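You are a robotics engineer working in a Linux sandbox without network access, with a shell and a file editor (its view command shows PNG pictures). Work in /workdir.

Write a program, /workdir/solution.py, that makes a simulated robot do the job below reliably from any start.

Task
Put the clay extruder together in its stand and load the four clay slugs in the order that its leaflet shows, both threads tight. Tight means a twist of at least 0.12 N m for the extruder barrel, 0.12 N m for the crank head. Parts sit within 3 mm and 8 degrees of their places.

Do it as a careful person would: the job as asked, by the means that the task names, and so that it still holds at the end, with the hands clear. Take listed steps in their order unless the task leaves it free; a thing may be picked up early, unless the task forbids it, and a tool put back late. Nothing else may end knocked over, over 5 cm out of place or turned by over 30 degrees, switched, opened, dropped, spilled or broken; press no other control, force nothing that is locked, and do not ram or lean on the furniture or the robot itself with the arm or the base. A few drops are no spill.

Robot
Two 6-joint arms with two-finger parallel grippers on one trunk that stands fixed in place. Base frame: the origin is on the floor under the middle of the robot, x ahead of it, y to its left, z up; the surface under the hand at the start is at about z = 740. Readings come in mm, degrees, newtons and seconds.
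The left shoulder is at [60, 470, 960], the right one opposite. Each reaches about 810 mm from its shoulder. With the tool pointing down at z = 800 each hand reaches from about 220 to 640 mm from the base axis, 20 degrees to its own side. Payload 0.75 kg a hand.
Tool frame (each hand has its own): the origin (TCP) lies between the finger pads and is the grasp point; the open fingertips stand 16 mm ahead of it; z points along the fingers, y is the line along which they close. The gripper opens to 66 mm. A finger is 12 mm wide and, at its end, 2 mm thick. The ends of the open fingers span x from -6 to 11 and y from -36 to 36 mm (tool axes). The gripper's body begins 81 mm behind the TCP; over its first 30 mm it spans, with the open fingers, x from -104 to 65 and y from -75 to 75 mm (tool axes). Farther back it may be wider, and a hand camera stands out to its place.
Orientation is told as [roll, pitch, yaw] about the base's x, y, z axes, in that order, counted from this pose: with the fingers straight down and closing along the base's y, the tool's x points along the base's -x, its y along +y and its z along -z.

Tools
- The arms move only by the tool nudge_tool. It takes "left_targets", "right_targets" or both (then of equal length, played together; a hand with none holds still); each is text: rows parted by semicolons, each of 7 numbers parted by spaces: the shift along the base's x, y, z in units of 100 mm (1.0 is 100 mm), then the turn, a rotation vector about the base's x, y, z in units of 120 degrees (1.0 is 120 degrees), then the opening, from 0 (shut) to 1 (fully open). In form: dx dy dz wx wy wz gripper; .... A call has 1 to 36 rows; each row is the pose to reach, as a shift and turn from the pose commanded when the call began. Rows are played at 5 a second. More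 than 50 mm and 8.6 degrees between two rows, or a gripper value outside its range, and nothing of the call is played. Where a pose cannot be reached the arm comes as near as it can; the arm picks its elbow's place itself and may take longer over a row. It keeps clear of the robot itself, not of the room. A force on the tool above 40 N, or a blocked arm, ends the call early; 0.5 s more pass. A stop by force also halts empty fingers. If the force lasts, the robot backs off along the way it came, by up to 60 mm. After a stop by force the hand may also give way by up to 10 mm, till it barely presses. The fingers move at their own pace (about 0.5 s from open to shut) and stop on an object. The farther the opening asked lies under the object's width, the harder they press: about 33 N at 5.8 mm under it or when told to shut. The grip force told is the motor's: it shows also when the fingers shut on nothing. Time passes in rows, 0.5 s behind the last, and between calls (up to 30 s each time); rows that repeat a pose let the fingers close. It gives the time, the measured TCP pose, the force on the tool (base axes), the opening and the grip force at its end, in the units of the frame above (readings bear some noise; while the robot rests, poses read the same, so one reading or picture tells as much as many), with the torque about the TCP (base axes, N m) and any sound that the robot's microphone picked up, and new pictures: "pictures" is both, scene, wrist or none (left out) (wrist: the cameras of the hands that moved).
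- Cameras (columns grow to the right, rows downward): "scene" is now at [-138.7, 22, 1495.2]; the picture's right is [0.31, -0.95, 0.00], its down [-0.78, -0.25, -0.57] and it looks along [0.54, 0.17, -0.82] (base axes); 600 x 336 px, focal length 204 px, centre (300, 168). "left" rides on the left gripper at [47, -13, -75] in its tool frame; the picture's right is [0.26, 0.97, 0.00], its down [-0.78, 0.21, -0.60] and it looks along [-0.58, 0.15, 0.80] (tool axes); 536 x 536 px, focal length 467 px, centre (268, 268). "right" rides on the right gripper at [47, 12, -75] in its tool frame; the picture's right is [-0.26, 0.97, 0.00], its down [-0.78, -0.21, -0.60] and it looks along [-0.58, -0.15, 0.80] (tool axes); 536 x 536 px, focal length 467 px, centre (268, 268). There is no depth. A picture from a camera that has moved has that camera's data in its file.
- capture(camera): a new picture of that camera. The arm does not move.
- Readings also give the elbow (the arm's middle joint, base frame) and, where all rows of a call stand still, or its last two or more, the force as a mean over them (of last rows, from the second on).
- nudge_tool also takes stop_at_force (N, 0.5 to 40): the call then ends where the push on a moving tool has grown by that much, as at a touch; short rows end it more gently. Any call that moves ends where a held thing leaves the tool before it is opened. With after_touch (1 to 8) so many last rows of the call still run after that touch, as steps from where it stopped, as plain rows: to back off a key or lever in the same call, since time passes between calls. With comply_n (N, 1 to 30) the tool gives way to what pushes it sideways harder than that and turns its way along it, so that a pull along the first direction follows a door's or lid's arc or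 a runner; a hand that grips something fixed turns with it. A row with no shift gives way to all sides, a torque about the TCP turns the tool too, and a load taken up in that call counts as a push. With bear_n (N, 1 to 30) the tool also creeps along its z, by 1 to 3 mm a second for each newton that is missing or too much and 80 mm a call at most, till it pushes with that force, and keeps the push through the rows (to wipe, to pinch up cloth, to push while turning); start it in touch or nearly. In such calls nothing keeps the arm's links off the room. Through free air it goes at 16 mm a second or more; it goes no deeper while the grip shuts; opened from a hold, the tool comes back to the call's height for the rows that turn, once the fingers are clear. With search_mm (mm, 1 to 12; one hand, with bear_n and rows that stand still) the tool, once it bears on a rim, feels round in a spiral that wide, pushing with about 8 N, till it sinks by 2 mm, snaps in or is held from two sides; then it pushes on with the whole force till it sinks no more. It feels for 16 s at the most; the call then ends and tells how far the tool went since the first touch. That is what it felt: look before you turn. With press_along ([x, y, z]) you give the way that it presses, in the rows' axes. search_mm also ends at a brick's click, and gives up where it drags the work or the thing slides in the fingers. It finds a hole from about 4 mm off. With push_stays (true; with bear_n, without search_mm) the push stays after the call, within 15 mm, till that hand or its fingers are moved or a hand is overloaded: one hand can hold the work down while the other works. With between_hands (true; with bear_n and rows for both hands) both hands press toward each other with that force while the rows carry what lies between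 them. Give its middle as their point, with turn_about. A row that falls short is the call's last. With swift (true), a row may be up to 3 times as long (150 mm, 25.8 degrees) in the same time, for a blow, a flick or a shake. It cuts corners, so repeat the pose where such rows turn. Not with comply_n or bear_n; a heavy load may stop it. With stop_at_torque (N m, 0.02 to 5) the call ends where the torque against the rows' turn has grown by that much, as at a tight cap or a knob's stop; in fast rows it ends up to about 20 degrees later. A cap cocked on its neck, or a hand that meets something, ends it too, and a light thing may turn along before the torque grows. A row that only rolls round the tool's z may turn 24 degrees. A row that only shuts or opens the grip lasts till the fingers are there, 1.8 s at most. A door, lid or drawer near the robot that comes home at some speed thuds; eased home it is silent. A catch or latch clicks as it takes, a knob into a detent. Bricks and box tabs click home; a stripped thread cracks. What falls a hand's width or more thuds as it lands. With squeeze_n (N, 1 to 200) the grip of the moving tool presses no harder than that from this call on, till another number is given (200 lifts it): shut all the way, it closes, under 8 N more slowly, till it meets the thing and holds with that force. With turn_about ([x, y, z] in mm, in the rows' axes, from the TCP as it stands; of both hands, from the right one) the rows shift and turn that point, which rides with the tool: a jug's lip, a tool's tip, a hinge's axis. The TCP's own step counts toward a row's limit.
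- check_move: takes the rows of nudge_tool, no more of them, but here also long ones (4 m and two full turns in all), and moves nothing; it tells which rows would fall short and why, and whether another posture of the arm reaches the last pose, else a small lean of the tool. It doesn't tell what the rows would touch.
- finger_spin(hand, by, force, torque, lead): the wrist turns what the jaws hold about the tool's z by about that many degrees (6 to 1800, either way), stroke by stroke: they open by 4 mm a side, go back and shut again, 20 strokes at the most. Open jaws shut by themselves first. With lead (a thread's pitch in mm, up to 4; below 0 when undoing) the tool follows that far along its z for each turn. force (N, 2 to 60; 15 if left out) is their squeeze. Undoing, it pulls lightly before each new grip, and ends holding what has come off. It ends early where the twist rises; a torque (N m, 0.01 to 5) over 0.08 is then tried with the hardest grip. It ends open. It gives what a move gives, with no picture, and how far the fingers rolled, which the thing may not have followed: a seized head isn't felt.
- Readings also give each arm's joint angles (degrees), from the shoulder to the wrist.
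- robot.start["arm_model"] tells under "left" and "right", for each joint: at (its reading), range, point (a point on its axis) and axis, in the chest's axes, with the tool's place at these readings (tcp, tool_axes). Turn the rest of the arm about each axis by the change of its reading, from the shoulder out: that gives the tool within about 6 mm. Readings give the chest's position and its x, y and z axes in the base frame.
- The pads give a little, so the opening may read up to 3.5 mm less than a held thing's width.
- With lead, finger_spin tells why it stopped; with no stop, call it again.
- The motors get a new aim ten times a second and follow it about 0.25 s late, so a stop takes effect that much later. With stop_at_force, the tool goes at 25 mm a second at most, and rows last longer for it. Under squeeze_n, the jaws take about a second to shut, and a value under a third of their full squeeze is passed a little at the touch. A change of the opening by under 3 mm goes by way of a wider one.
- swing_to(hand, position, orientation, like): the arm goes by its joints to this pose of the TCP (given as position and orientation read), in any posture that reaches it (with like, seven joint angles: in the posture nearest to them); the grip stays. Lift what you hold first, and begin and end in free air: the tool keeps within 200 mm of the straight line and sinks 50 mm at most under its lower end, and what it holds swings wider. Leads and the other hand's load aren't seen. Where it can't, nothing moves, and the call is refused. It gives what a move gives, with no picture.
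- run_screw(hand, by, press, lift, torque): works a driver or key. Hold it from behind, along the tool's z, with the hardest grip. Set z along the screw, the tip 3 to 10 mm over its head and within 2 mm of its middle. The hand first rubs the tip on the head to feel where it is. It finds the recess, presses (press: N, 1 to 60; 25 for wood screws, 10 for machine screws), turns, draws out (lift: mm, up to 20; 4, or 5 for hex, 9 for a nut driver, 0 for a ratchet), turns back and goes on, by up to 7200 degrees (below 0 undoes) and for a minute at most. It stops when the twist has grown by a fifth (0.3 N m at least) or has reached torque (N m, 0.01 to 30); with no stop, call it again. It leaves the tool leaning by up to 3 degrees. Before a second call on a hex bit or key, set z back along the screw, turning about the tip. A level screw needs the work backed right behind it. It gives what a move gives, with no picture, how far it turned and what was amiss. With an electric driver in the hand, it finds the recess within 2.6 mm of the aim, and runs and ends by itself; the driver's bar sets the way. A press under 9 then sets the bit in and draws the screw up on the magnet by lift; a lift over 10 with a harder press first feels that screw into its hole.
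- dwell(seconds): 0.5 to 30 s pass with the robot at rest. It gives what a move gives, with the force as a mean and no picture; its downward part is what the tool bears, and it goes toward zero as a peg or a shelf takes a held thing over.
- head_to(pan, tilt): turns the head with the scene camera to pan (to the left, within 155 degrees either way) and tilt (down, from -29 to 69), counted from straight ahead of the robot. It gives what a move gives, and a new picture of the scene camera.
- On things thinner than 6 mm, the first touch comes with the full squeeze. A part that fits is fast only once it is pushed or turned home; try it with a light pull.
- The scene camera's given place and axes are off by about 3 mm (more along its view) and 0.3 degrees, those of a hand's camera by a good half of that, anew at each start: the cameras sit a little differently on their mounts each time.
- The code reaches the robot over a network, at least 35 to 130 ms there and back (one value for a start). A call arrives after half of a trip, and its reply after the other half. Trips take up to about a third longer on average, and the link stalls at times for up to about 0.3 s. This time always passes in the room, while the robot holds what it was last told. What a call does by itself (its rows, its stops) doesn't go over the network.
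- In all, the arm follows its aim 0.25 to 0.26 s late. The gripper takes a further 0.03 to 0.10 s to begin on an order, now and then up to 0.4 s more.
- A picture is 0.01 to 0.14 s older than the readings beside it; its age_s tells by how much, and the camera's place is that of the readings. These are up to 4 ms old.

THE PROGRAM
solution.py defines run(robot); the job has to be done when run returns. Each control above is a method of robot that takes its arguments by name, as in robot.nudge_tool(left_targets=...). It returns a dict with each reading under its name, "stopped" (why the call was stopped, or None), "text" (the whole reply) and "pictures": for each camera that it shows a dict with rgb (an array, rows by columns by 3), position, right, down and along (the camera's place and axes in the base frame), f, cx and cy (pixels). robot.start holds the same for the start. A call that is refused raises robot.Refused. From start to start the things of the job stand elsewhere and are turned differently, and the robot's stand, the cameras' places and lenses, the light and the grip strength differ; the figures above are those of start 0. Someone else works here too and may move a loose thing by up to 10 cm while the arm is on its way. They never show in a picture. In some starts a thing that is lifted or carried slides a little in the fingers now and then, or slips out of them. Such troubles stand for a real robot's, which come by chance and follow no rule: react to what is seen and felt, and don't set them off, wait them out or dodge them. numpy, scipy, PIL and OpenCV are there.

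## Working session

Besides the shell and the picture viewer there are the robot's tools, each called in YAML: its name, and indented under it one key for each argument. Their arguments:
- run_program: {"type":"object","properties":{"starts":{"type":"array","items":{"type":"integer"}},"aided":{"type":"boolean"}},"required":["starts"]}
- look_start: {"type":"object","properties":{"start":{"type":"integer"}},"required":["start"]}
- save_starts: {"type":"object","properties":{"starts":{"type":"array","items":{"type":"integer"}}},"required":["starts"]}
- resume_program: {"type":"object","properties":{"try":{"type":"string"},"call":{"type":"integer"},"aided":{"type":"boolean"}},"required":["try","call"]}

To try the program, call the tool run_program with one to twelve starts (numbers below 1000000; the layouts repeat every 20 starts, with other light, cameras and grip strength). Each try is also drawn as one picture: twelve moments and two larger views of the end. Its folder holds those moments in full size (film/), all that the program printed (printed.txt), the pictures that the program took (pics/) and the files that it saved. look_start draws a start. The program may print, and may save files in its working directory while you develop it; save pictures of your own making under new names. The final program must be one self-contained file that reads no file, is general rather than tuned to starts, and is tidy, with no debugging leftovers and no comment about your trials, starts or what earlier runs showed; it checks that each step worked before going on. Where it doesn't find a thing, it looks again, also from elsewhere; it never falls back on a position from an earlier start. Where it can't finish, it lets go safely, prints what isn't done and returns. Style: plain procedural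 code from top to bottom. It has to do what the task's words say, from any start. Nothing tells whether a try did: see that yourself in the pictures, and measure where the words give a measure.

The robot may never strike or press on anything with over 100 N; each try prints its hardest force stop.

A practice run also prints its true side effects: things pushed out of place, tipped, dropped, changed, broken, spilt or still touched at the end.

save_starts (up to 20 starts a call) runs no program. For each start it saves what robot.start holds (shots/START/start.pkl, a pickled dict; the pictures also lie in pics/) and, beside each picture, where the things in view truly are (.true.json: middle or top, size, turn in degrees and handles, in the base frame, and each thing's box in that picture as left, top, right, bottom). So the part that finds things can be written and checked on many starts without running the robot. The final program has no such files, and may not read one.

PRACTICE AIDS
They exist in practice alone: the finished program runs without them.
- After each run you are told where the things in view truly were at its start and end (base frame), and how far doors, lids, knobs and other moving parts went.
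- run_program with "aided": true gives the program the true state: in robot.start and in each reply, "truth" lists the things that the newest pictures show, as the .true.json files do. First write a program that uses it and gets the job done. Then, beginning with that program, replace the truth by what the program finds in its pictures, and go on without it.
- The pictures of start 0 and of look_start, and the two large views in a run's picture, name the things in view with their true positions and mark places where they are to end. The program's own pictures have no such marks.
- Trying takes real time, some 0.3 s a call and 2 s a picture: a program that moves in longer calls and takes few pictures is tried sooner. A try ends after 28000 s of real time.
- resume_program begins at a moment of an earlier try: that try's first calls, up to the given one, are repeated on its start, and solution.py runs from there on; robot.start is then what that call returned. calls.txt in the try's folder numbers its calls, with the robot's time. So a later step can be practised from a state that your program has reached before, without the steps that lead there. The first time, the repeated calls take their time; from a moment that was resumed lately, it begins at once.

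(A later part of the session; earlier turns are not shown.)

View /workdir/view/tmp.png

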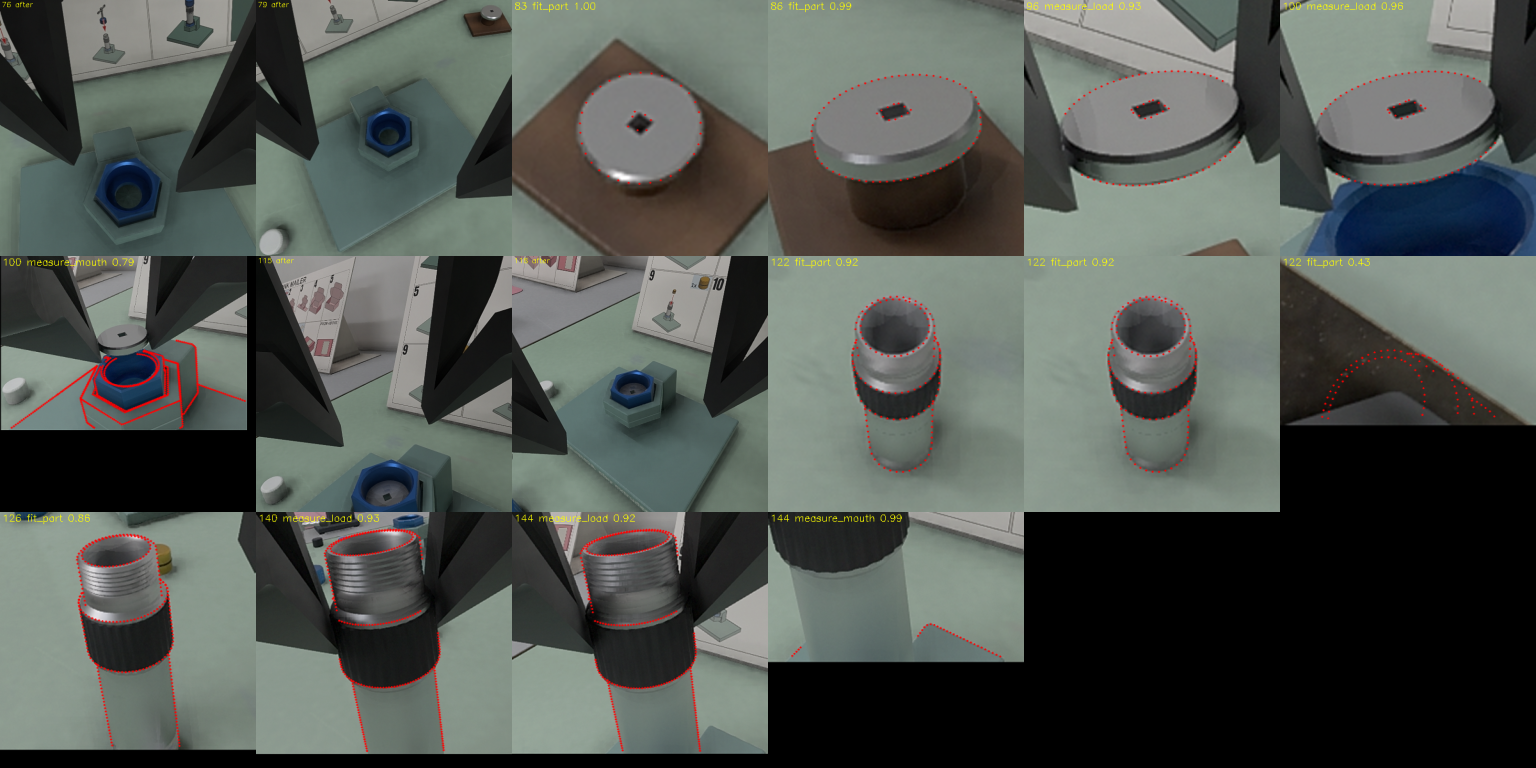

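```bash
cd /workdir && ls && ls dev dev/src && wc -l dev/src/*.py dev/*.py && cat dev/src/00_head.py dev/src/10_parts.py
```

```text
dev
pics
runs
shots
solution.py
start0
view
dev:
an1.py
an10.py
an11.py
an12.py
an13.py
an2.py
an3.py
an4.py
an5.py
an6.py
an7.py
an8.py
an9.py
build.py
calfit.py
calib.pkl
calls.py
crop.py
dbg.py
e1.py
e2.py
e_survey.py
exp1.py
exp2.py
exp3.py
fing.py
fingerfit.py
kin.py
lg.sh
mont.py
ov.py
partfit.py
partfit2.py
plot.py
shapefit.py
show.py
src
standfit.py
standfit2.py
standposes.pkl
t.py
t_scene.py
table.py
vis0.py

dev/src:
00_head.py
10_parts.py
20_fit.py
25_spot.py
30_arm.py
35_clear.py
40_see.py
50_find.py
60_handle.py
    91 dev/src/00_head.py
    49 dev/src/10_parts.py
   137 dev/src/20_fit.py
   134 dev/src/25_spot.py
   185 dev/src/30_arm.py
    96 dev/src/35_clear.py
   113 dev/src/40_see.py
    82 dev/src/50_find.py
   174 dev/src/60_handle.py
    14 dev/an1.py
    16 dev/an10.py
    14 dev/an11.py
    23 dev/an12.py
    12 dev/an13.py
    11 dev/an2.py
    29 dev/an3.py
    20 dev/an4.py
    15 dev/an5.py
    23 dev/an6.py
    26 dev/an7.py
    18 dev/an8.py
     9 dev/an9.py
     5 dev/build.py
    21 dev/calfit.py
     7 dev/calls.py
    13 dev/crop.py
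   106 dev/dbg.py
    17 dev/e1.py
    13 dev/e2.py
     9 dev/e_survey.py
    29 dev/exp1.py
    49 dev/exp2.py
    56 dev/exp3.py
    31 dev/fing.py
    23 dev/fingerfit.py
    47 dev/kin.py
    13 dev/mont.py
    13 dev/ov.py
    36 dev/partfit.py
    34 dev/partfit2.py
    19 dev/plot.py
    63 dev/shapefit.py
     9 dev/show.py
    63 dev/standfit.py
    39 dev/standfit2.py
    18 dev/t.py
    26 dev/t_scene.py
    12 dev/table.py
    56 dev/vis0.py
  2118 total
"""Put the clay extruder together in its stand, load the slugs, and tighten both threads.

Lengths are in mm and angles in degrees. A pose is a rotation matrix R and a position p.
The arms are soft and their readings are off, so every target is measured with the hand's own
camera, by fitting the known shapes to its picture, and the hand is then steered to it in small steps.
"""
import itertools

import cv2
import numpy as np
from scipy.spatial import ConvexHull
from scipy.spatial.transform import Rotation

TABLE = 740.0
UP = np.array([0.0, 0.0, 1.0])
DOWN = np.diag([-1.0, 1.0, -1.0])


class Trouble(Exception):
    """A step did not work."""


# ---------------------------------------------------------------- geometry

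def turn(vector):
    """The rotation matrix of a rotation vector."""
    return cv2.Rodrigues(np.radians(np.asarray(vector, float)))[0]


def turn_of(matrix):
    """The rotation vector of a rotation matrix."""
    return Rotation.from_matrix(matrix).as_rotvec(degrees=True)


def heading(vector):
    return np.degrees(np.arctan2(vector[1], vector[0]))


def lean(R):
    """The angle between a frame's z axis and the vertical."""
    return np.degrees(np.arccos(np.clip(R[2, 2], -1, 1)))


def wrapped(angle, period=360.0):
    return (angle + period / 2) % period - period / 2


def pointing(yaw, tilt):
    """A tool orientation: fingers down, swung forward by tilt, then turned about the vertical by yaw."""
    return turn(UP * yaw) @ turn([0, -tilt, 0]) @ DOWN


def loop(radius, z, sides=36):
    """A closed level polygon round the z axis; with six sides, its flats face along x."""
    angles = (np.arange(sides + 1) + 0.5) * 2 * np.pi / sides
    radius = radius / np.cos(np.pi / sides) if sides == 6 else radius
    return np.c_[radius * np.cos(angles), radius * np.sin(angles), np.full(sides + 1, float(z))]


def lathe(profile, sides=36):
    """The corners of a convex solid with this profile of (radius, height) pairs."""
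    return np.vstack([loop(radius, z, sides)[:-1] for radius, z in profile])


def cylinder(radius, low, high, bevel=0.0, sides=36):
    """The corners of an upright cylinder or prism with bevelled ends."""
    return lathe([(radius - bevel, low), (radius, low + bevel), (radius, high - bevel), (radius - bevel, high)], sides)


def box(low, high, bevel=0.0):
    """The corners of a box with bevelled edges."""
    signs = np.array(list(itertools.product((-1, 1), repeat=3)))
    middle, half = (np.array(high) + low) / 2, (np.array(high) - low) / 2
    return np.vstack([middle + signs * (half - bevel + bevel * axis) for axis in np.eye(3)])


def make_shape(solids, creases=(), sunk=0.0):
    """A shape: convex solids, and lines on them that show as edges, up to `sunk` below their tops."""
    lowered = [np.c_[points[:, :2], np.minimum(points[:, 2], points[:, 2].max() - sunk)] for points in solids]
    planes = [np.unique(ConvexHull(points).equations.round(4), axis=0) for points in lowered]
    return dict(solids=list(solids), creases=list(creases), planes=planes)


def raised(shape, z):
    return dict(solids=[points + UP * z for points in shape["solids"]],
                creases=[points + UP * z for points in shape["creases"]],
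                planes=[np.c_[planes[:, :3], planes[:, 3] - planes[:, 2] * z] for planes in shape["planes"]])


def joined(shapes):
    return {key: [item for shape in shapes for item in shape[key]] for key in ("solids", "creases", "planes")}


# ---------------------------------------------------------------- the things of the job

STAND = make_shape([box([-54.6, -75, -1.1], [54.6, 75, 13.9], 1.4), lathe([(23.1, 35.8), (23.1, 50.75)], 6),
                    box([22, -14, 13], [46.6, 14, 51], 2)],
                   [loop(17.85, 50.75, 6), loop(16.4, 49.6, 6), loop(23.1, 50.75, 6)], 1.6)
NOZZLE = make_shape([cylinder(16, 0, 18, 0.9, 6)], [loop(13.15, 16.7), loop(14.4, 18)], 1.5)
DIE = make_shape([cylinder(12.3, 0, 4, 0.7)], [loop(2.7, 4, 4)], 0.5)
DIE_REST = make_shape([box([-25, -20, 0], [25, 20, 4.2], 0.5)])
BARREL = make_shape([cylinder(12.6, 0, 85, 0.9), cylinder(14.7, 50.2, 68.6)], [loop(10.9, 85), loop(14.7, 68.6)], 1.0)
SLUG = make_shape([lathe([(9.2, 0), (9.5, 0.3), (9.5, 13.3), (7.8, 15)])], [loop(9.4, 13.4)], 1.2)
PISTON = make_shape([cylinder(9.6, 0, 16, 1.0)], [loop(8.7, 16)], 1.2)
CRANK = make_shape([cylinder(17, 0, 18.2, 1.0), cylinder(3.95, 17, 70, 0, 16), cylinder(6.4, 66.4, 79.4, 0.8, 20)]
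                   + [cylinder(*size)[:, [0, 2, 1]] + UP * 73 for size in
                      ((2.65, -30, 30, 0, 12), (4.8, 27.6, 37, 1, 16), (4.8, -37, -27.6, 1, 16))])

# The leaflet's frame has its origin in the middle of its foot. A place on it is (0, to the left, up the page).
PAGE = turn([0, 30, 0])
LEAFLET = make_shape([box([0, -210, 2], [1, 210, 305]) @ PAGE.T],
                     [np.array([[0, -106, 17], [0, -197, 17], [0, -197, 84], [0, -106, 84], [0, -106, 17]]) @ PAGE.T])
SLUG_ICONS = [(0, left, 175) for left in (110, 10, -90, -190)]

# Colours as tints: the logarithms of red to green, blue to green and brightness, against the background.
TINTS = dict(purple=(0.24, 0.73, -0.2), pink=(0.8, 0.5, -0.12), white=(0.09, 0.08, 0.3), black=(0, 0.03, -0.5),
             brass=(0.21, -0.47, -0.22), blue=(-0.48, 0.52, -0.4), brown=(0.31, -0.08, -0.33), teal=(-0.09, 0.06, -0.07))
SLUG_COLOURS = ("purple", "white", "pink", "black")

# What else may stand about: something small, and the neighbours' leaflets on both sides of the job's own.
SMALL_THING = make_shape([cylinder(13, 0, 17, 0, 8)])
NEIGHBOURS = make_shape([box([0, y, 0], [60, y + 500, 305]) @ PAGE.T for y in (-780, 280)])

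# marks: what shows from afar, as (colour or None for any, height, radius, weight).
# grip: the height on the part that goes between the pads, and how far ahead of the TCP the pads take it.
# period: the pads may close along the part's x axis and at every multiple of this angle from it; 0 for any angle.
PARTS = {
    "nozzle": dict(shape=NOZZLE, height=18, width=32, grip=(10, 16), period=60, squeeze=30,
                   marks=[("blue", 11, 18, 1.0)]),
    "die": dict(shape=DIE, height=4, width=24.6, grip=(-0.3, 16), period=0, squeeze=15,
                marks=[("brown", 3, 26, 1.6)]),
    "barrel": dict(shape=BARREL, height=85, width=28, grip=(59, 7), period=0, squeeze=30,
                   marks=[("black", 55, 14, 0.7), (None, 84, 12, 0.3), (None, 8, 13, 0.5), (None, -25, 10, -0.3)]),
    "piston": dict(shape=PISTON, height=16, width=19.2, grip=(8.5, 16), period=0, squeeze=20,
                   marks=[("brass", 9, 11, 1.0)]),
    "crank": dict(shape=CRANK, height=79, width=12.8, grip=(73, 9), period=180, squeeze=40,
                  marks=[("blue", 9, 18, 0.8), (None, 45, 5, 0.5), (None, 73, 8, 0.3)]),
}
PARTS.update({colour: dict(shape=SLUG, height=15, width=19, grip=(8, 16), period=0, squeeze=12,
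                           marks=[(colour, 9, 11, 1.0)]) for colour in SLUG_COLOURS})
```

```bash
cd /workdir && cat dev/src/20_fit.py dev/src/25_spot.py
```

```text
# ---------------------------------------------------------------- fitting shapes to pictures

def project(view, points):
    """Pixel coordinates of base-frame points."""
    local = (np.asarray(points, float) - view["p"]) @ view["R"]
    return local[..., :2] / np.maximum(local[..., 2:], 1.0) * view["f"] + view["c"]


def at_height(view, pixels, z):
    """The base-frame points at height z that lie behind these pixels."""
    flat = (np.asarray(pixels, float) - view["c"]) / view["f"]
    rays = np.concatenate([flat, np.ones_like(flat[..., :1])], -1) @ view["R"].T
    return view["p"] + rays * (z - view["p"][2]) / np.minimum(rays[..., 2:], -1e-3)


def sample(image, pixels):
    pixels = np.asarray(pixels, np.float32)
    return cv2.remap(image, pixels[..., 0], pixels[..., 1], cv2.INTER_LINEAR, borderMode=cv2.BORDER_REPLICATE)


def visible(view, pixels):
    """Which pixels lie inside the picture and are not covered by the hand or its load."""
    rows, columns = view["covered"].shape
    u, v = np.round(pixels).astype(int).T
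    inside = (u > 3) & (v > 3) & (u < columns - 4) & (v < rows - 4)
    return inside & (view["covered"][np.clip(v, 0, rows - 1), np.clip(u, 0, columns - 1)] == 0)


def outlines(view, shape, R, p):
    """The lines of a shape that may show as edges: each solid's silhouette, then the creases."""
    lines = []
    for points in shape["solids"]:
        order = cv2.convexHull(project(view, points @ R.T + p).astype(np.float32), returnPoints=False)[:, 0]
        lines.append(points[np.append(order, order[0])])
    return lines + shape["creases"]


def edge_points(view, shape, R, p, spacing=4.0):
    """Visible points along a shape's edges: in its own frame, in pixels, their normals, and their lines."""
    points, normals, owners = [], [], []
    for owner, line in enumerate(outlines(view, shape, R, p)):
        steps = np.diff(project(view, line @ R.T + p), axis=0)
        lengths = np.linalg.norm(steps, axis=1) + 1e-9
        ends = np.cumsum(lengths)
        along = np.arange(spacing / 2, min(ends[-1], 4000.0), spacing)
        k = np.searchsorted(ends, along)
        points.append(line[k + 1] - (line[k + 1] - line[k]) * ((ends[k] - along) / lengths[k])[:, None])
        normals.append(steps[k][:, ::-1] * [1, -1] / lengths[k, None])
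        owners.append(np.full(len(k), owner))
    points, normals, owners = np.vstack(points), np.vstack(normals), np.concatenate(owners)
    pixels = project(view, points @ R.T + p)
    keep = visible(view, pixels)
    points, pixels, normals, owners = points[keep], pixels[keep], normals[keep], owners[keep]
    to_eye = R.T @ (view["p"] - p) - points
    keep = np.ones(len(points), bool)
    for planes in shape["planes"]:
        facing = to_eye @ planes[:, :3].T
        cross = -(points @ planes[:, :3].T + planes[:, 3] + 0.15) / np.where(np.abs(facing) < 1e-9, 1e-9, facing)
        keep &= np.where(facing < 0, cross, 0).max(1).clip(0) >= np.where(facing >= 0, cross, 1).min(1)
    return points[keep], pixels[keep], normals[keep], owners[keep]


def edge_profiles(view, pixels, normals, reach):
    """Offsets along each normal, and how clear an edge lies at each of them (0 to 1)."""
    offsets = np.arange(-reach - 1.5, reach + 1.6, 0.5)
    line = pixels[:, None] + offsets[None, :, None] * normals[:, None]
    sideways = normals[:, None, ::-1] * [1, -1]
    colour = sum(sample(view["smooth"], line + k * sideways) for k in (-1.5, 0.0, 1.5)) / 3
    change = np.linalg.norm(colour[:, 4:] - colour[:, :-4], axis=2)
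    before, middle, after = change[:, :-2], change[:, 1:-1], change[:, 2:]
    peak = (middle >= before) & (middle > after)
    shift = 0.25 * (before - after) / np.minimum(before - 2 * middle + after, -1e-6)
    contrast = middle / (colour[:, 3:-3].mean(2) + 25)
    return offsets[3:-3] + np.where(peak, shift, 0), peak * contrast ** 2 / (contrast ** 2 + 0.12 ** 2)


def best_shift(view, pixels, normals, reach):
    """The shift in pixels that lays the most edge points on edges."""
    offsets, clear = edge_profiles(view, pixels, normals, int(reach * 1.5))
    clear = cv2.GaussianBlur(clear.astype(np.float32), (11, 1), 2.5)
    grid = np.arange(-reach, reach + 0.1, 1.5)
    shifts = np.stack(np.meshgrid(grid, grid), -1).reshape(-1, 2)
    index = np.round(shifts @ normals.T * 2 + (clear.shape[1] - 1) / 2).astype(int)
    score = clear[np.arange(len(pixels)), index.clip(0, clear.shape[1] - 1)].sum(1)
    return shifts[np.argmax(score * (1 - 0.1 * (shifts ** 2).sum(1) / reach ** 2))]


def fit_shape(view, shape, R, p, spread, search=0):
    """Move a shape from the pose R, p until its edges lie on those of the picture.

    spread: how far the pose may be off (mm along, then degrees about, the base axes).
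    search: how many pixels off it may be at first.
    Gives the pose, the share of edge points that met an edge, their number, and the covariance.
    """
    R_given, p_given = R, np.array(p, float)
    p = p_given.copy()
    spread = np.maximum(spread, 1e-3)
    prior = np.diag(1.0 / spread ** 2)
    result = dict(R=R, p=p, share=0.0, count=0, cov=np.linalg.inv(prior))
    for reach, widths in ((search, ()), (8, (4, 3, 2)), (5, (2, 1.5, 1)), (3, (1, 0.8, 0.7))):
        points, pixels, normals, _ = edge_points(view, shape, R, p)
        if len(points) < 12:
            return result
        if not widths:
            if reach:
                middle = R @ points.mean(0) + p
                slope = (project(view, middle + np.diag(spread[:3])) - project(view, middle)).T
                p = p + spread[:3] * (np.linalg.pinv(slope) @ best_shift(view, pixels, normals, reach))
            continue
        offsets, clear = edge_profiles(view, pixels, normals, reach)
        for width in np.repeat(widths, 2):
            arms = points @ R.T
            local = (arms + p - view["p"]) @ view["R"]
            flat = local[:, :2] / local[:, 2:]
            moved = ((flat * view["f"] + view["c"] - pixels) * normals).sum(1)
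            slope = np.c_[normals, -(flat * normals).sum(1)] * view["f"] / local[:, 2:] @ view["R"].T
            jacobian = np.c_[slope, np.radians(np.cross(arms, slope))]
            gaps = offsets - moved[:, None]
            match = clear * np.exp(-0.5 * (gaps / width) ** 2)
            total = match.sum(1) + 1e-9
            weight = total / (total + 0.25) / (4 * width ** 2)
            information = jacobian.T * weight @ jacobian + prior
            drift = np.r_[p - p_given, turn_of(R @ R_given.T)]
            step = np.linalg.solve(information, jacobian.T @ (weight * (match * gaps).sum(1) / total) - prior @ drift)
            R, p = turn(step[3:]) @ R, p + step[:3]
    met = (clear * (np.abs(gaps) < 1.3)).max(1)
    return dict(R=R, p=p, share=float(np.minimum(2 * met, 1).mean()), count=len(points), cov=np.linalg.inv(information))


def cover(view, shape, R, p, margin=5):
    """Mark the part of the picture that a shape hides."""
    for points in shape["solids"]:
        hull = cv2.convexHull(project(view, points @ R.T + p).clip(-9000, 9000).astype(np.int32))
        cv2.fillConvexPoly(view["covered"], hull, 1)
        cv2.polylines(view["covered"], [hull], True, 1, 2 * margin)


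# ---------------------------------------------------------------- finding things by their colours

CELL = 2.0
GRID = np.stack(np.meshgrid(np.arange(120, 780, CELL), np.arange(-560, 560, CELL), indexing="ij"), -1)


def make_view(picture):
    left, _, right = np.linalg.svd(np.array([picture["right"], picture["down"], picture["along"]]).T)
    rgb = np.asarray(picture["rgb"], np.float32)
    return dict(R=left @ right, p=np.array(picture["position"], float), f=picture["f"],
                c=np.array([picture["cx"], picture["cy"]]) - 0.5, smooth=cv2.GaussianBlur(rgb, (0, 0), 0.6),
                covered=np.zeros(rgb.shape[:2], np.uint8))


def tints_of(colours, background):
    """Tints against a background colour. Darkness counts for less, since shade darkens everything."""
    red, green, blue = np.moveaxis(np.log((colours + 8) / (background + 8)), -1, 0)
    brightness = (red + green + blue) / 3
    return np.stack([red - green, blue - green, np.maximum(brightness, 0.35 * brightness)], -1).astype(np.float32)


def likeness(tints, colour):
    """How much of a colour each tint holds, from 0 to 1; for None, how much it stands out at all."""
    if colour is None:
        return np.clip(np.linalg.norm(tints, axis=-1) / 0.2 - 0.3, 0, 1)
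    wanted = np.array(TINTS[colour], np.float32)
    along = tints @ wanted / (wanted @ wanted)
    across = np.linalg.norm(tints - along[..., None] * wanted, axis=-1)
    return np.clip(along, 0, 1) * np.exp(-(across / (0.05 + 0.3 * np.linalg.norm(wanted))) ** 2)


def from_above(view, image, height):
    """An image of this view redrawn over the grid, as it would be if all lay at this height over the table."""
    pixels = project(view, np.dstack([GRID, np.full(GRID.shape[:2], TABLE + height)]))
    seen = visible(view, pixels.reshape(-1, 2)).reshape(GRID.shape[:2])
    return sample(image, pixels), seen


def table_tints(view, area):
    """The picture's tints against the table, whose colour is the usual one in this area of the grid."""
    colours, seen = from_above(view, view["smooth"], 0)
    colours = colours[seen & area] if (seen & area).any() else view["smooth"].reshape(-1, 3)
    return tints_of(view["smooth"], np.median(colours, axis=0))


def standing_out(view, image, height, radius):
    """For each grid cell, by how much an image is higher in a disc there than in the ring round it."""
    values, seen = from_above(view, image, height)
    steps = np.arange(-int((radius + 12) / CELL), int((radius + 12) / CELL) + 1) * CELL
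    distance = np.hypot(*np.meshgrid(steps, steps))
    disc, ring = distance <= 0.8 * radius, (distance > radius + 4) & (distance <= radius + 12)
    return cv2.filter2D((values * seen).astype(np.float32), -1, disc / disc.sum() - ring / ring.sum())


def peaks(scores, least, count):
    """The highest separate peaks of a score over the grid, as (score, place on the table)."""
    tops = np.argwhere((scores > least) & (scores == cv2.dilate(scores, np.ones((13, 13), np.uint8))))
    found = [(float(scores[row, column]), np.append(GRID[row, column], TABLE)) for row, column in tops]
    return sorted(found, key=lambda peak: -peak[0])[:count]


def work_area(stand, leaflet):
    """1 over the table round the stand, fading outwards; 0 at its socket and behind the leaflet's foot."""
    before_leaflet = (GRID - leaflet[1][:2]) @ leaflet[0][:2, 0] < -6
    local = np.abs((GRID - stand[1][:2]) @ stand[0][:2, :2])
    fading = np.clip(1 - np.maximum(local[..., 1] - 285, 0) / 150, 0.3, 1)
    return (fading * before_leaflet * (local.max(2) < 420) * (local.max(2) > 25)).astype(np.float32)


def spot(job, view, name):
    """Where the picture shows something like this part, as (score, place), the best first."""
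    tints = table_tints(view, job["area"] == 1)
    scores = [weight * standing_out(view, likeness(tints, colour), height, radius)
              for colour, height, radius, weight in PARTS[name]["marks"]]
    return peaks(sum(scores) * (scores[0] > 0.06) * job["area"], 0.12, 4)


def find_stand(view):
    """The stand's pose from afar, or None."""
    teal = from_above(view, likeness(table_tints(view, np.abs(GRID - [420, 0]).max(2) < 170), "teal"), 14)[0]
    scores = 2 * cv2.blur(teal, (70, 50)) - cv2.blur(teal, (100, 80))
    fits = [fit_shape(view, STAND, turn(UP * yaw), place, [15, 15, 2, 0.2, 0.2, 10], 4)
            for _, place in peaks(scores, 0.15, 2) for yaw in range(-45, 46, 15)]
    best = max(fits, key=lambda fit: fit["share"], default=None)
    return (turn(UP * heading(best["R"][:, 0])), np.append(best["p"][:2], TABLE)) if best and best["share"] > 0.45 else None


def find_leaflet(view, stand):
    """The pose of the leaflet behind the stand, or None. Its two dark green drawings tell it from others."""
    dark = [(0, left, up) for left in (-113, -128, -175, -190) for up in (24, 50, 77)] + [(0, 170, 215), (0, 130, 212)]
    paper = [(0, left, up) for left in (-98, -20, 20, 80, 120, 180) for up in (24, 50, 77)] + [(0, -130, 8), (0, -180, 8)]
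    brightness = np.log(view["smooth"].mean(2) + 8)
    places = stand + np.array(list(itertools.product(range(80, 320, 5), range(-160, 160, 5), [0])))
    trials = []
    for R in (turn(UP * yaw) for yaw in range(-30, 31, 4)):
        light, shade = (sample(brightness, project(view, places[:, None] + np.array(marks) @ (R @ PAGE).T))
                        for marks in (paper, dark))
        scores = light.mean(1) - light.std(1) - shade.mean(1) - shade.std(1) / 2
        trials.append((scores.max(), R, places[scores.argmax()]))
    fits = [fit_shape(view, LEAFLET, R, p, [10, 10, 3, 0.3, 0.3, 4]) for _, R, p in sorted(trials, key=lambda t: -t[0])[:4]]
    best = max(fits, key=lambda fit: fit["share"])
    return (best["R"], best["p"]) if best["share"] > 0.7 else None


def read_order(view, leaflet):
    """The slugs' colours as the leaflet's steps 5 to 8 show them, or None if that isn't clear."""
    R, p = leaflet

    def colours_at(places):
        return sample(view["smooth"], project(view, p + np.array(places) @ (R @ PAGE).T)[None])[0]

    patch = np.array(list(itertools.product([0], range(-5, 6), range(-5, 6))))
    shown = []
    for icon in SLUG_ICONS:
        paper = np.median(colours_at(patch + icon + [0, 5, -28]), axis=0)
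        red, blue, brightness = tints_of(colours_at(patch + icon), paper).mean(0)
        shown.append("pink" if red > 0.17 else "purple" if blue > 0.13 else "black" if brightness < -0.17 else "white")
    return shown if sorted(shown) == sorted(SLUG_COLOURS) else None


def clutter(job, view):
    """Whatever stands about, as (shape, R, p): low things for small spots, high ones for larger dark patches."""
    tints = table_tints(view, job["area"] == 1)
    spots = standing_out(view, likeness(tints, None), 8, 12) * (job["area"] > 0)
    found = [(SMALL_THING, np.eye(3), place) for _, place in peaks(spots, 0.45, 40)]
    dark, seen = from_above(view, (tints[..., 2] < -0.22).astype(np.uint8), 0)
    dark = cv2.morphologyEx(dark * seen, cv2.MORPH_OPEN, np.ones((5, 5), np.uint8))
    for column, row, width, depth, _ in cv2.connectedComponentsWithStats(dark)[2][1:]:
        if 60 < CELL * min(depth, width) and CELL * max(depth, width) < 170:
            shape = make_shape([box([0, 0, 0], [CELL * depth, CELL * width, 65])])
            found.append((shape, np.eye(3), np.append(GRID[row, column], TABLE)))
    return found
```

```bash
cd /workdir && cat dev/src/30_arm.py dev/src/35_clear.py
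```

```text
# ---------------------------------------------------------------- the arms

JOINT_AXES = np.eye(3)[[2, 1, 1, 0, 1, 0]]
LINK_TO_TOOL = np.array([[0.0, 0.0, 1.0], [0.0, 1.0, 0.0], [-1.0, 0.0, 0.0]])
STIFFNESS = np.array([1.4, 1.4, 2.5, 0.5, 0.7, 0.17])  # of the joints, in N m a degree
FULL_OPENING = 66.0


def new_arm(start, side):
    model = start["arm_model"][side]
    shoulder, elbow, wrist, tool = (np.array(point) for point in
                                    (model["point"][1], model["point"][3], model["point"][5], model["tcp"]))
    lengths = np.linalg.norm([elbow - shoulder, wrist - elbow, tool - wrist], axis=1)
    arm = dict(side=side, shoulder=shoulder + start["chest position"], lengths=lengths, offsets=np.zeros(6),
               lead=np.zeros(6), asked=FULL_OPENING, camera=None, load=None)
    take_readings(arm, start)
    arm["aim"] = DOWN, arm["read"][1]
    return arm


def take_readings(arm, reply):
    side = arm["side"]
    R = Rotation.from_euler("xyz", reply[side + "_orientation"], degrees=True).as_matrix() @ DOWN
    arm.update(read=(R, np.array(reply[side + "_position"])), opening=reply[side + "_opening"], reply=reply)


def forward(arm, angles):
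    """The tool's pose at these joint angles, and how it changes with each of them."""
    upper, fore, hand = arm["lengths"]
    R, p, axes, points = np.eye(3), arm["shoulder"], [], []
    for angle, axis, length in zip(angles, JOINT_AXES, (0, upper, fore, 0, hand, 0)):
        axes.append(R @ axis)
        points.append(p)
        R = R @ turn(axis * angle)
        p = p + R[:, 0] * length
    return R @ LINK_TO_TOOL, p, np.vstack([np.radians(np.cross(axes, p - points)).T, np.transpose(axes)])


def inverse(arm, R, p):
    """The joint angles for a pose, elbow up: swing, shoulder, elbow, forearm roll, wrist, hand roll."""
    upper, fore, hand = arm["lengths"]
    wrist = p - hand * R[:, 2] - arm["shoulder"]
    reach = np.linalg.norm(wrist)
    cosines = [(a * a + reach ** 2 - b * b) / (2 * a * reach) for a, b in ((upper, fore), (fore, upper))]
    at_shoulder, at_wrist = np.degrees(np.arccos(np.clip(cosines, -1, 1)))
    rise = np.degrees(np.arcsin(wrist[2] / reach))
    rest = turn([0, rise - at_wrist, 0]) @ turn(-UP * heading(wrist)) @ R @ LINK_TO_TOOL.T
    return np.array([heading(wrist), -rise - at_shoulder, at_shoulder + at_wrist, heading([-rest[2, 0], rest[1, 0]]),
                     np.degrees(np.arccos(np.clip(rest[0, 0], -1, 1))), heading([rest[0, 2], rest[0, 1]])])


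def slack(arm, R, p):
    """By how many degrees a pose keeps off a stretched elbow, a straight wrist and the joints' limits."""
    _, shoulder, elbow, forearm, wrist, hand = inverse(arm, R, p)
    return min(-12 - shoulder, elbow - 20, 150 - elbow, 85 - abs(forearm), wrist - 18, 120 - wrist, 168 - abs(hand))


def error_at(arm, R, p):
    """How far the tool truly lies from this reading: a shift and a rotation vector."""
    error = forward(arm, inverse(arm, R, p))[2] @ arm["offsets"]
    return error[:3], error[3:]


def tool_pose(arm):
    """The tool's true pose, as far as the calibration tells it."""
    R, p = arm["read"]
    shift, twist = error_at(arm, R, p)
    return turn(twist) @ R, p + shift


def reading_for(arm, R, p):
    shift, twist = error_at(arm, R, p)
    return turn(-twist) @ R, p - shift


def play(job, arm, poses, opening=None, **options):
    """Command the tool through these poses, one a row. Gives why the robot stopped, or None."""
    arm["asked"] = arm["asked"] if opening is None else min(opening, FULL_OPENING)
    for first in range(0, len(poses), 36):
        R_aim, p_aim = arm["aim"]
        rows = [[*(p - p_aim) / 100, *turn_of(R @ R_aim.T) / 120, arm["asked"] / FULL_OPENING]
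                for R, p in poses[first:first + 36]]
        targets = {arm["side"] + "_targets": "; ".join(" ".join(f"{value:.6f}" for value in row) for row in rows)}
        reply = job["robot"].nudge_tool(**targets, **options)
        take_readings(arm, reply)
        if reply["stopped"] or "out of reach" in reply["text"]:
            arm["aim"] = arm["read"]
            return reply["stopped"] or "out of reach"
        arm["aim"] = poses[first + len(rows) - 1]
    return None


def move(job, arm, poses, opening=None, **options):
    """Play poses where nothing should stop the arm."""
    stopped = play(job, arm, poses, opening, **options)
    if stopped:
        raise Trouble(f"the {arm['side']} arm was stopped: {stopped}")


def spaced(pose_at, step):
    """Poses along a way from 0 to 1, eased at both ends, at most `step` mm and 8 degrees apart."""
    count = 1
    while True:
        shares = np.linspace(0, 1, count + 1)
        poses = [pose_at(share) for share in 0.4 * shares + 0.6 * shares ** 2 * (3 - 2 * shares)]
        longest = max(max(np.linalg.norm(q - p) / step, np.linalg.norm(turn_of(S @ R.T)) / 8)
                      for (R, p), (S, q) in zip(poses, poses[1:]))
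        if longest <= 1:
            return poses[1:]
        count = int(count * longest) + 1


def straight(start, end, step=30.0):
    twist = turn_of(end[0] @ start[0].T)
    return spaced(lambda share: (turn(twist * share) @ start[0], start[1] + (end[1] - start[1]) * share), step)


def by_joints(arm, start, end, step=45.0):
    first, last = inverse(arm, *start), inverse(arm, *end)
    return spaced(lambda share: forward(arm, first + (last - first) * share)[:2], step)


def joints_for(arm, R, p):
    """The joint readings at which the tool truly has this pose."""
    return inverse(arm, *reading_for(arm, R, p))


def current_lead(arm):
    """How far the command lies ahead of the joints."""
    return inverse(arm, *arm["aim"]) - inverse(arm, *arm["read"])


def commands(arm, way, lead, press=0.0):
    """The poses to command so that the joints go through these readings and the tool presses down so hard (N).

    The command has to lead the joints. The shoulder's friction asks for the most, by its direction and load.
    """
    last, lead, poses = inverse(arm, *arm["read"]), lead.copy(), [arm["aim"]]
    for angles in way:
        R, p, jacobian = forward(arm, angles)
        lever = np.linalg.norm((p - 100 * R[:, 2] - arm["shoulder"])[:2])
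        before = lead[1]
        if angles[1] > last[1] + 0.03:
            lead[1] = max(lead[1], 2.3 - 0.0039 * lever)
        if angles[1] < last[1] - 0.03:
            lead[1] = min(lead[1], 1.4 - 0.0062 * lever)
        extra = lead - press * np.degrees(jacobian[2]) / 1000 / STIFFNESS
        for stop in [last, angles] if abs(lead[1] - before) > 1 and len(poses) == 1 else [angles]:
            poses += straight(poses[-1], forward(arm, stop + extra)[:2], 45.0)
        last = angles
    return poses[1:]


def glide(job, arm, R, p, step=12.0, lead=None, press=0.0):
    """Move the tool straight to a pose."""
    way = [joints_for(arm, *pose) for pose in straight(tool_pose(arm), (R, p), step)]
    move(job, arm, commands(arm, way, current_lead(arm) if lead is None else lead, press))


def steer(job, arm, R, p, near=0.6, level=1.0, point=np.zeros(3), tries=9):
    """Move the tool to a pose in free air, and correct it till it is there.

    A point of the tool's frame has to come within `near` sideways and `level` in height.
    The last bit is left to the joints that have little friction.
    """
    light = [0, 3, 4, 5]
    for _ in range(tries):
        R_now, p_now = tool_pose(arm)
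        miss, twist = p + R @ point - p_now - R_now @ point, turn_of(R @ R_now.T)
        aside = np.linalg.norm(miss[:2])
        if abs(miss[2]) > level or aside > near + 2.5 or np.linalg.norm(twist) > max(near, 1.0):
            glide(job, arm, R, p + UP * np.clip(-0.25 * miss[2], 0, 3))
        elif aside > near:
            angles = inverse(arm, *arm["read"])
            jacobian = forward(arm, angles)[2]
            jacobian[:3] += np.radians(np.cross(jacobian[3:].T, R_now @ point)).T
            weights = np.array([1, 1, 0.2, 0.4, 0.4, 0.4])
            angles[light] += 0.8 * np.linalg.lstsq(jacobian[:, light] * weights[:, None], np.r_[miss, twist] * weights,
                                                   rcond=None)[0]
            move(job, arm, commands(arm, [angles], current_lead(arm)))
        else:
            break
    arm["lead"] = current_lead(arm)


# ---------------------------------------------------------------- keeping clear

# A finger's cross-sections, as (z, x from, x to, y from, y to), with y counted from its pad.
FINGER = np.array([(16, -2, 8, 0, 1.75), (-24, -15.9, 15.9, 3.7, 19.5), (-60, -28.4, 23, 7, 35.5)])
PAD_X = 3.0
BODY = np.array([*itertools.product((-35, 0, 35), range(-75, 76, 25), [-81]),
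                 *itertools.product((-104, -80, -57), (-28, 0, 28), (-83, -140)),
                 *itertools.product((45, 65), (-28, 0, 28), [-68]),
                 *itertools.product((-40, 40), (-40, 0, 40), (-120, -160, -200))], float)
SAG = 20.0


def fingers(opening):
    corners = np.array([(x, y + opening / 2, row[0]) for row in FINGER for x in row[1:3] for y in row[3:]])
    return make_shape([corners, corners * [1, -1, 1]])


def hand_points(opening):
    """Points over the outside of the hand, in the tool's frame."""
    heights = np.arange(16, -70, -12)
    rows = np.transpose([np.interp(-heights, -FINGER[:, 0], column) for column in FINGER.T])
    corners = np.array([(x, y + opening / 2, row[0]) for row in rows for x in row[1:3] for y in row[3:]])
    return np.vstack([corners, corners * [1, -1, 1], BODY])


def standing_things(job):
    """All that is known to stand on the table, as (shape, R, p)."""
    things = [(assembly(job), *job["stand"]), (LEAFLET, *job["leaflet"]), (NEIGHBOURS, np.eye(3), job["leaflet"][1])]
    return things + [(PARTS[name]["shape"], *pose) for name, pose in job["places"].items()] + job["clutter"]


def obstacles(job, apart_from=None):
    """The faces of all solids that stand about, but for things at one place, and where each solid's faces begin."""
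    solids = [np.c_[planes[:, :3] @ R.T, planes[:, 3] - planes[:, :3] @ R.T @ p]
              for shape, R, p in standing_things(job) for planes in shape["planes"]
              if apart_from is None or np.linalg.norm((p - apart_from)[:2]) > 26]
    return np.vstack(solids), np.cumsum([0] + [len(planes) for planes in solids[:-1]])


def clearance(solids, points):
    """How far these points keep off the solids, at the least."""
    planes, firsts = solids
    return np.maximum.reduceat(points @ planes[:, :3].T + planes[:, 3], firsts, axis=1).min()


def comfort(arm, solids, points, R, p):
    """How well a pose suits: up to 10 with room to spare, under 0 if out of reach or in touch with something."""
    room = min(slack(arm, R, p), 10.0)
    return room if room < 0 else min(room, 0.7 * clearance(solids, points @ R.T + p))


def outward(arm, place):
    """The heading from the arm's shoulder to a place."""
    return heading(place - arm["shoulder"])


def lifted(arm, pose, z):
    """The pose raised to at least this height, and drawn in as far as the arm's reach asks for."""
    R, p = pose
    wrist = p - arm["lengths"][2] * R[:, 2] - arm["shoulder"]
    higher = wrist + UP * max(z - p[2], 0)
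    reach = max(np.linalg.norm(wrist), 0.95 * arm["lengths"][:2].sum())
    higher[:2] *= min(1.0, np.sqrt(max(reach ** 2 - higher[2] ** 2, 1.0)) / np.linalg.norm(wrist[:2]))
    return R, p + higher - wrist


def travel(job, arm, R, p, opening=None):
    """Go to a pose, over whatever stands in the way."""
    start, goal = arm["aim"], reading_for(arm, R, p)
    solids, points = obstacles(job), hand_points(FULL_OPENING)
    if arm["load"]:
        load = arm["load"]
        points = np.vstack([points] + [solid[::5] @ load["R"].T + load["p"] for solid in PARTS[load["name"]]["shape"]["solids"]])
    ways = []
    for z in np.arange(min(start[1][2], goal[1][2]), TABLE + 330, 25):
        high_start, high_goal = lifted(arm, start, z), lifted(arm, goal, z)
        across = by_joints(arm, high_start, high_goal, 35.0 if arm["load"] else 45.0)
        sweep = [points @ S.T + q - UP * SAG for S, q in by_joints(arm, high_start, high_goal, 20.0)]
        room = min(min(clearance(solids, swept), swept[:, 2].min() - TABLE) for swept in sweep)
        ways.append((room, straight(start, high_start) + across + straight(high_goal, goal)))
        if room > 15:
            break
    move(job, arm, max(ways, key=lambda way: way[0])[1], opening)


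def park(job, arm):
    """Take the hand to its own side, out of the head camera's view and the other arm's way."""
    goal = pointing(0, 0), np.array([330, arm["shoulder"][1], TABLE + 260])
    if np.linalg.norm(arm["aim"][1] - goal[1]) < 60:
        return
    if job["stand"]:
        travel(job, arm, *goal)
    else:
        move(job, arm, by_joints(arm, arm["aim"], goal))
```

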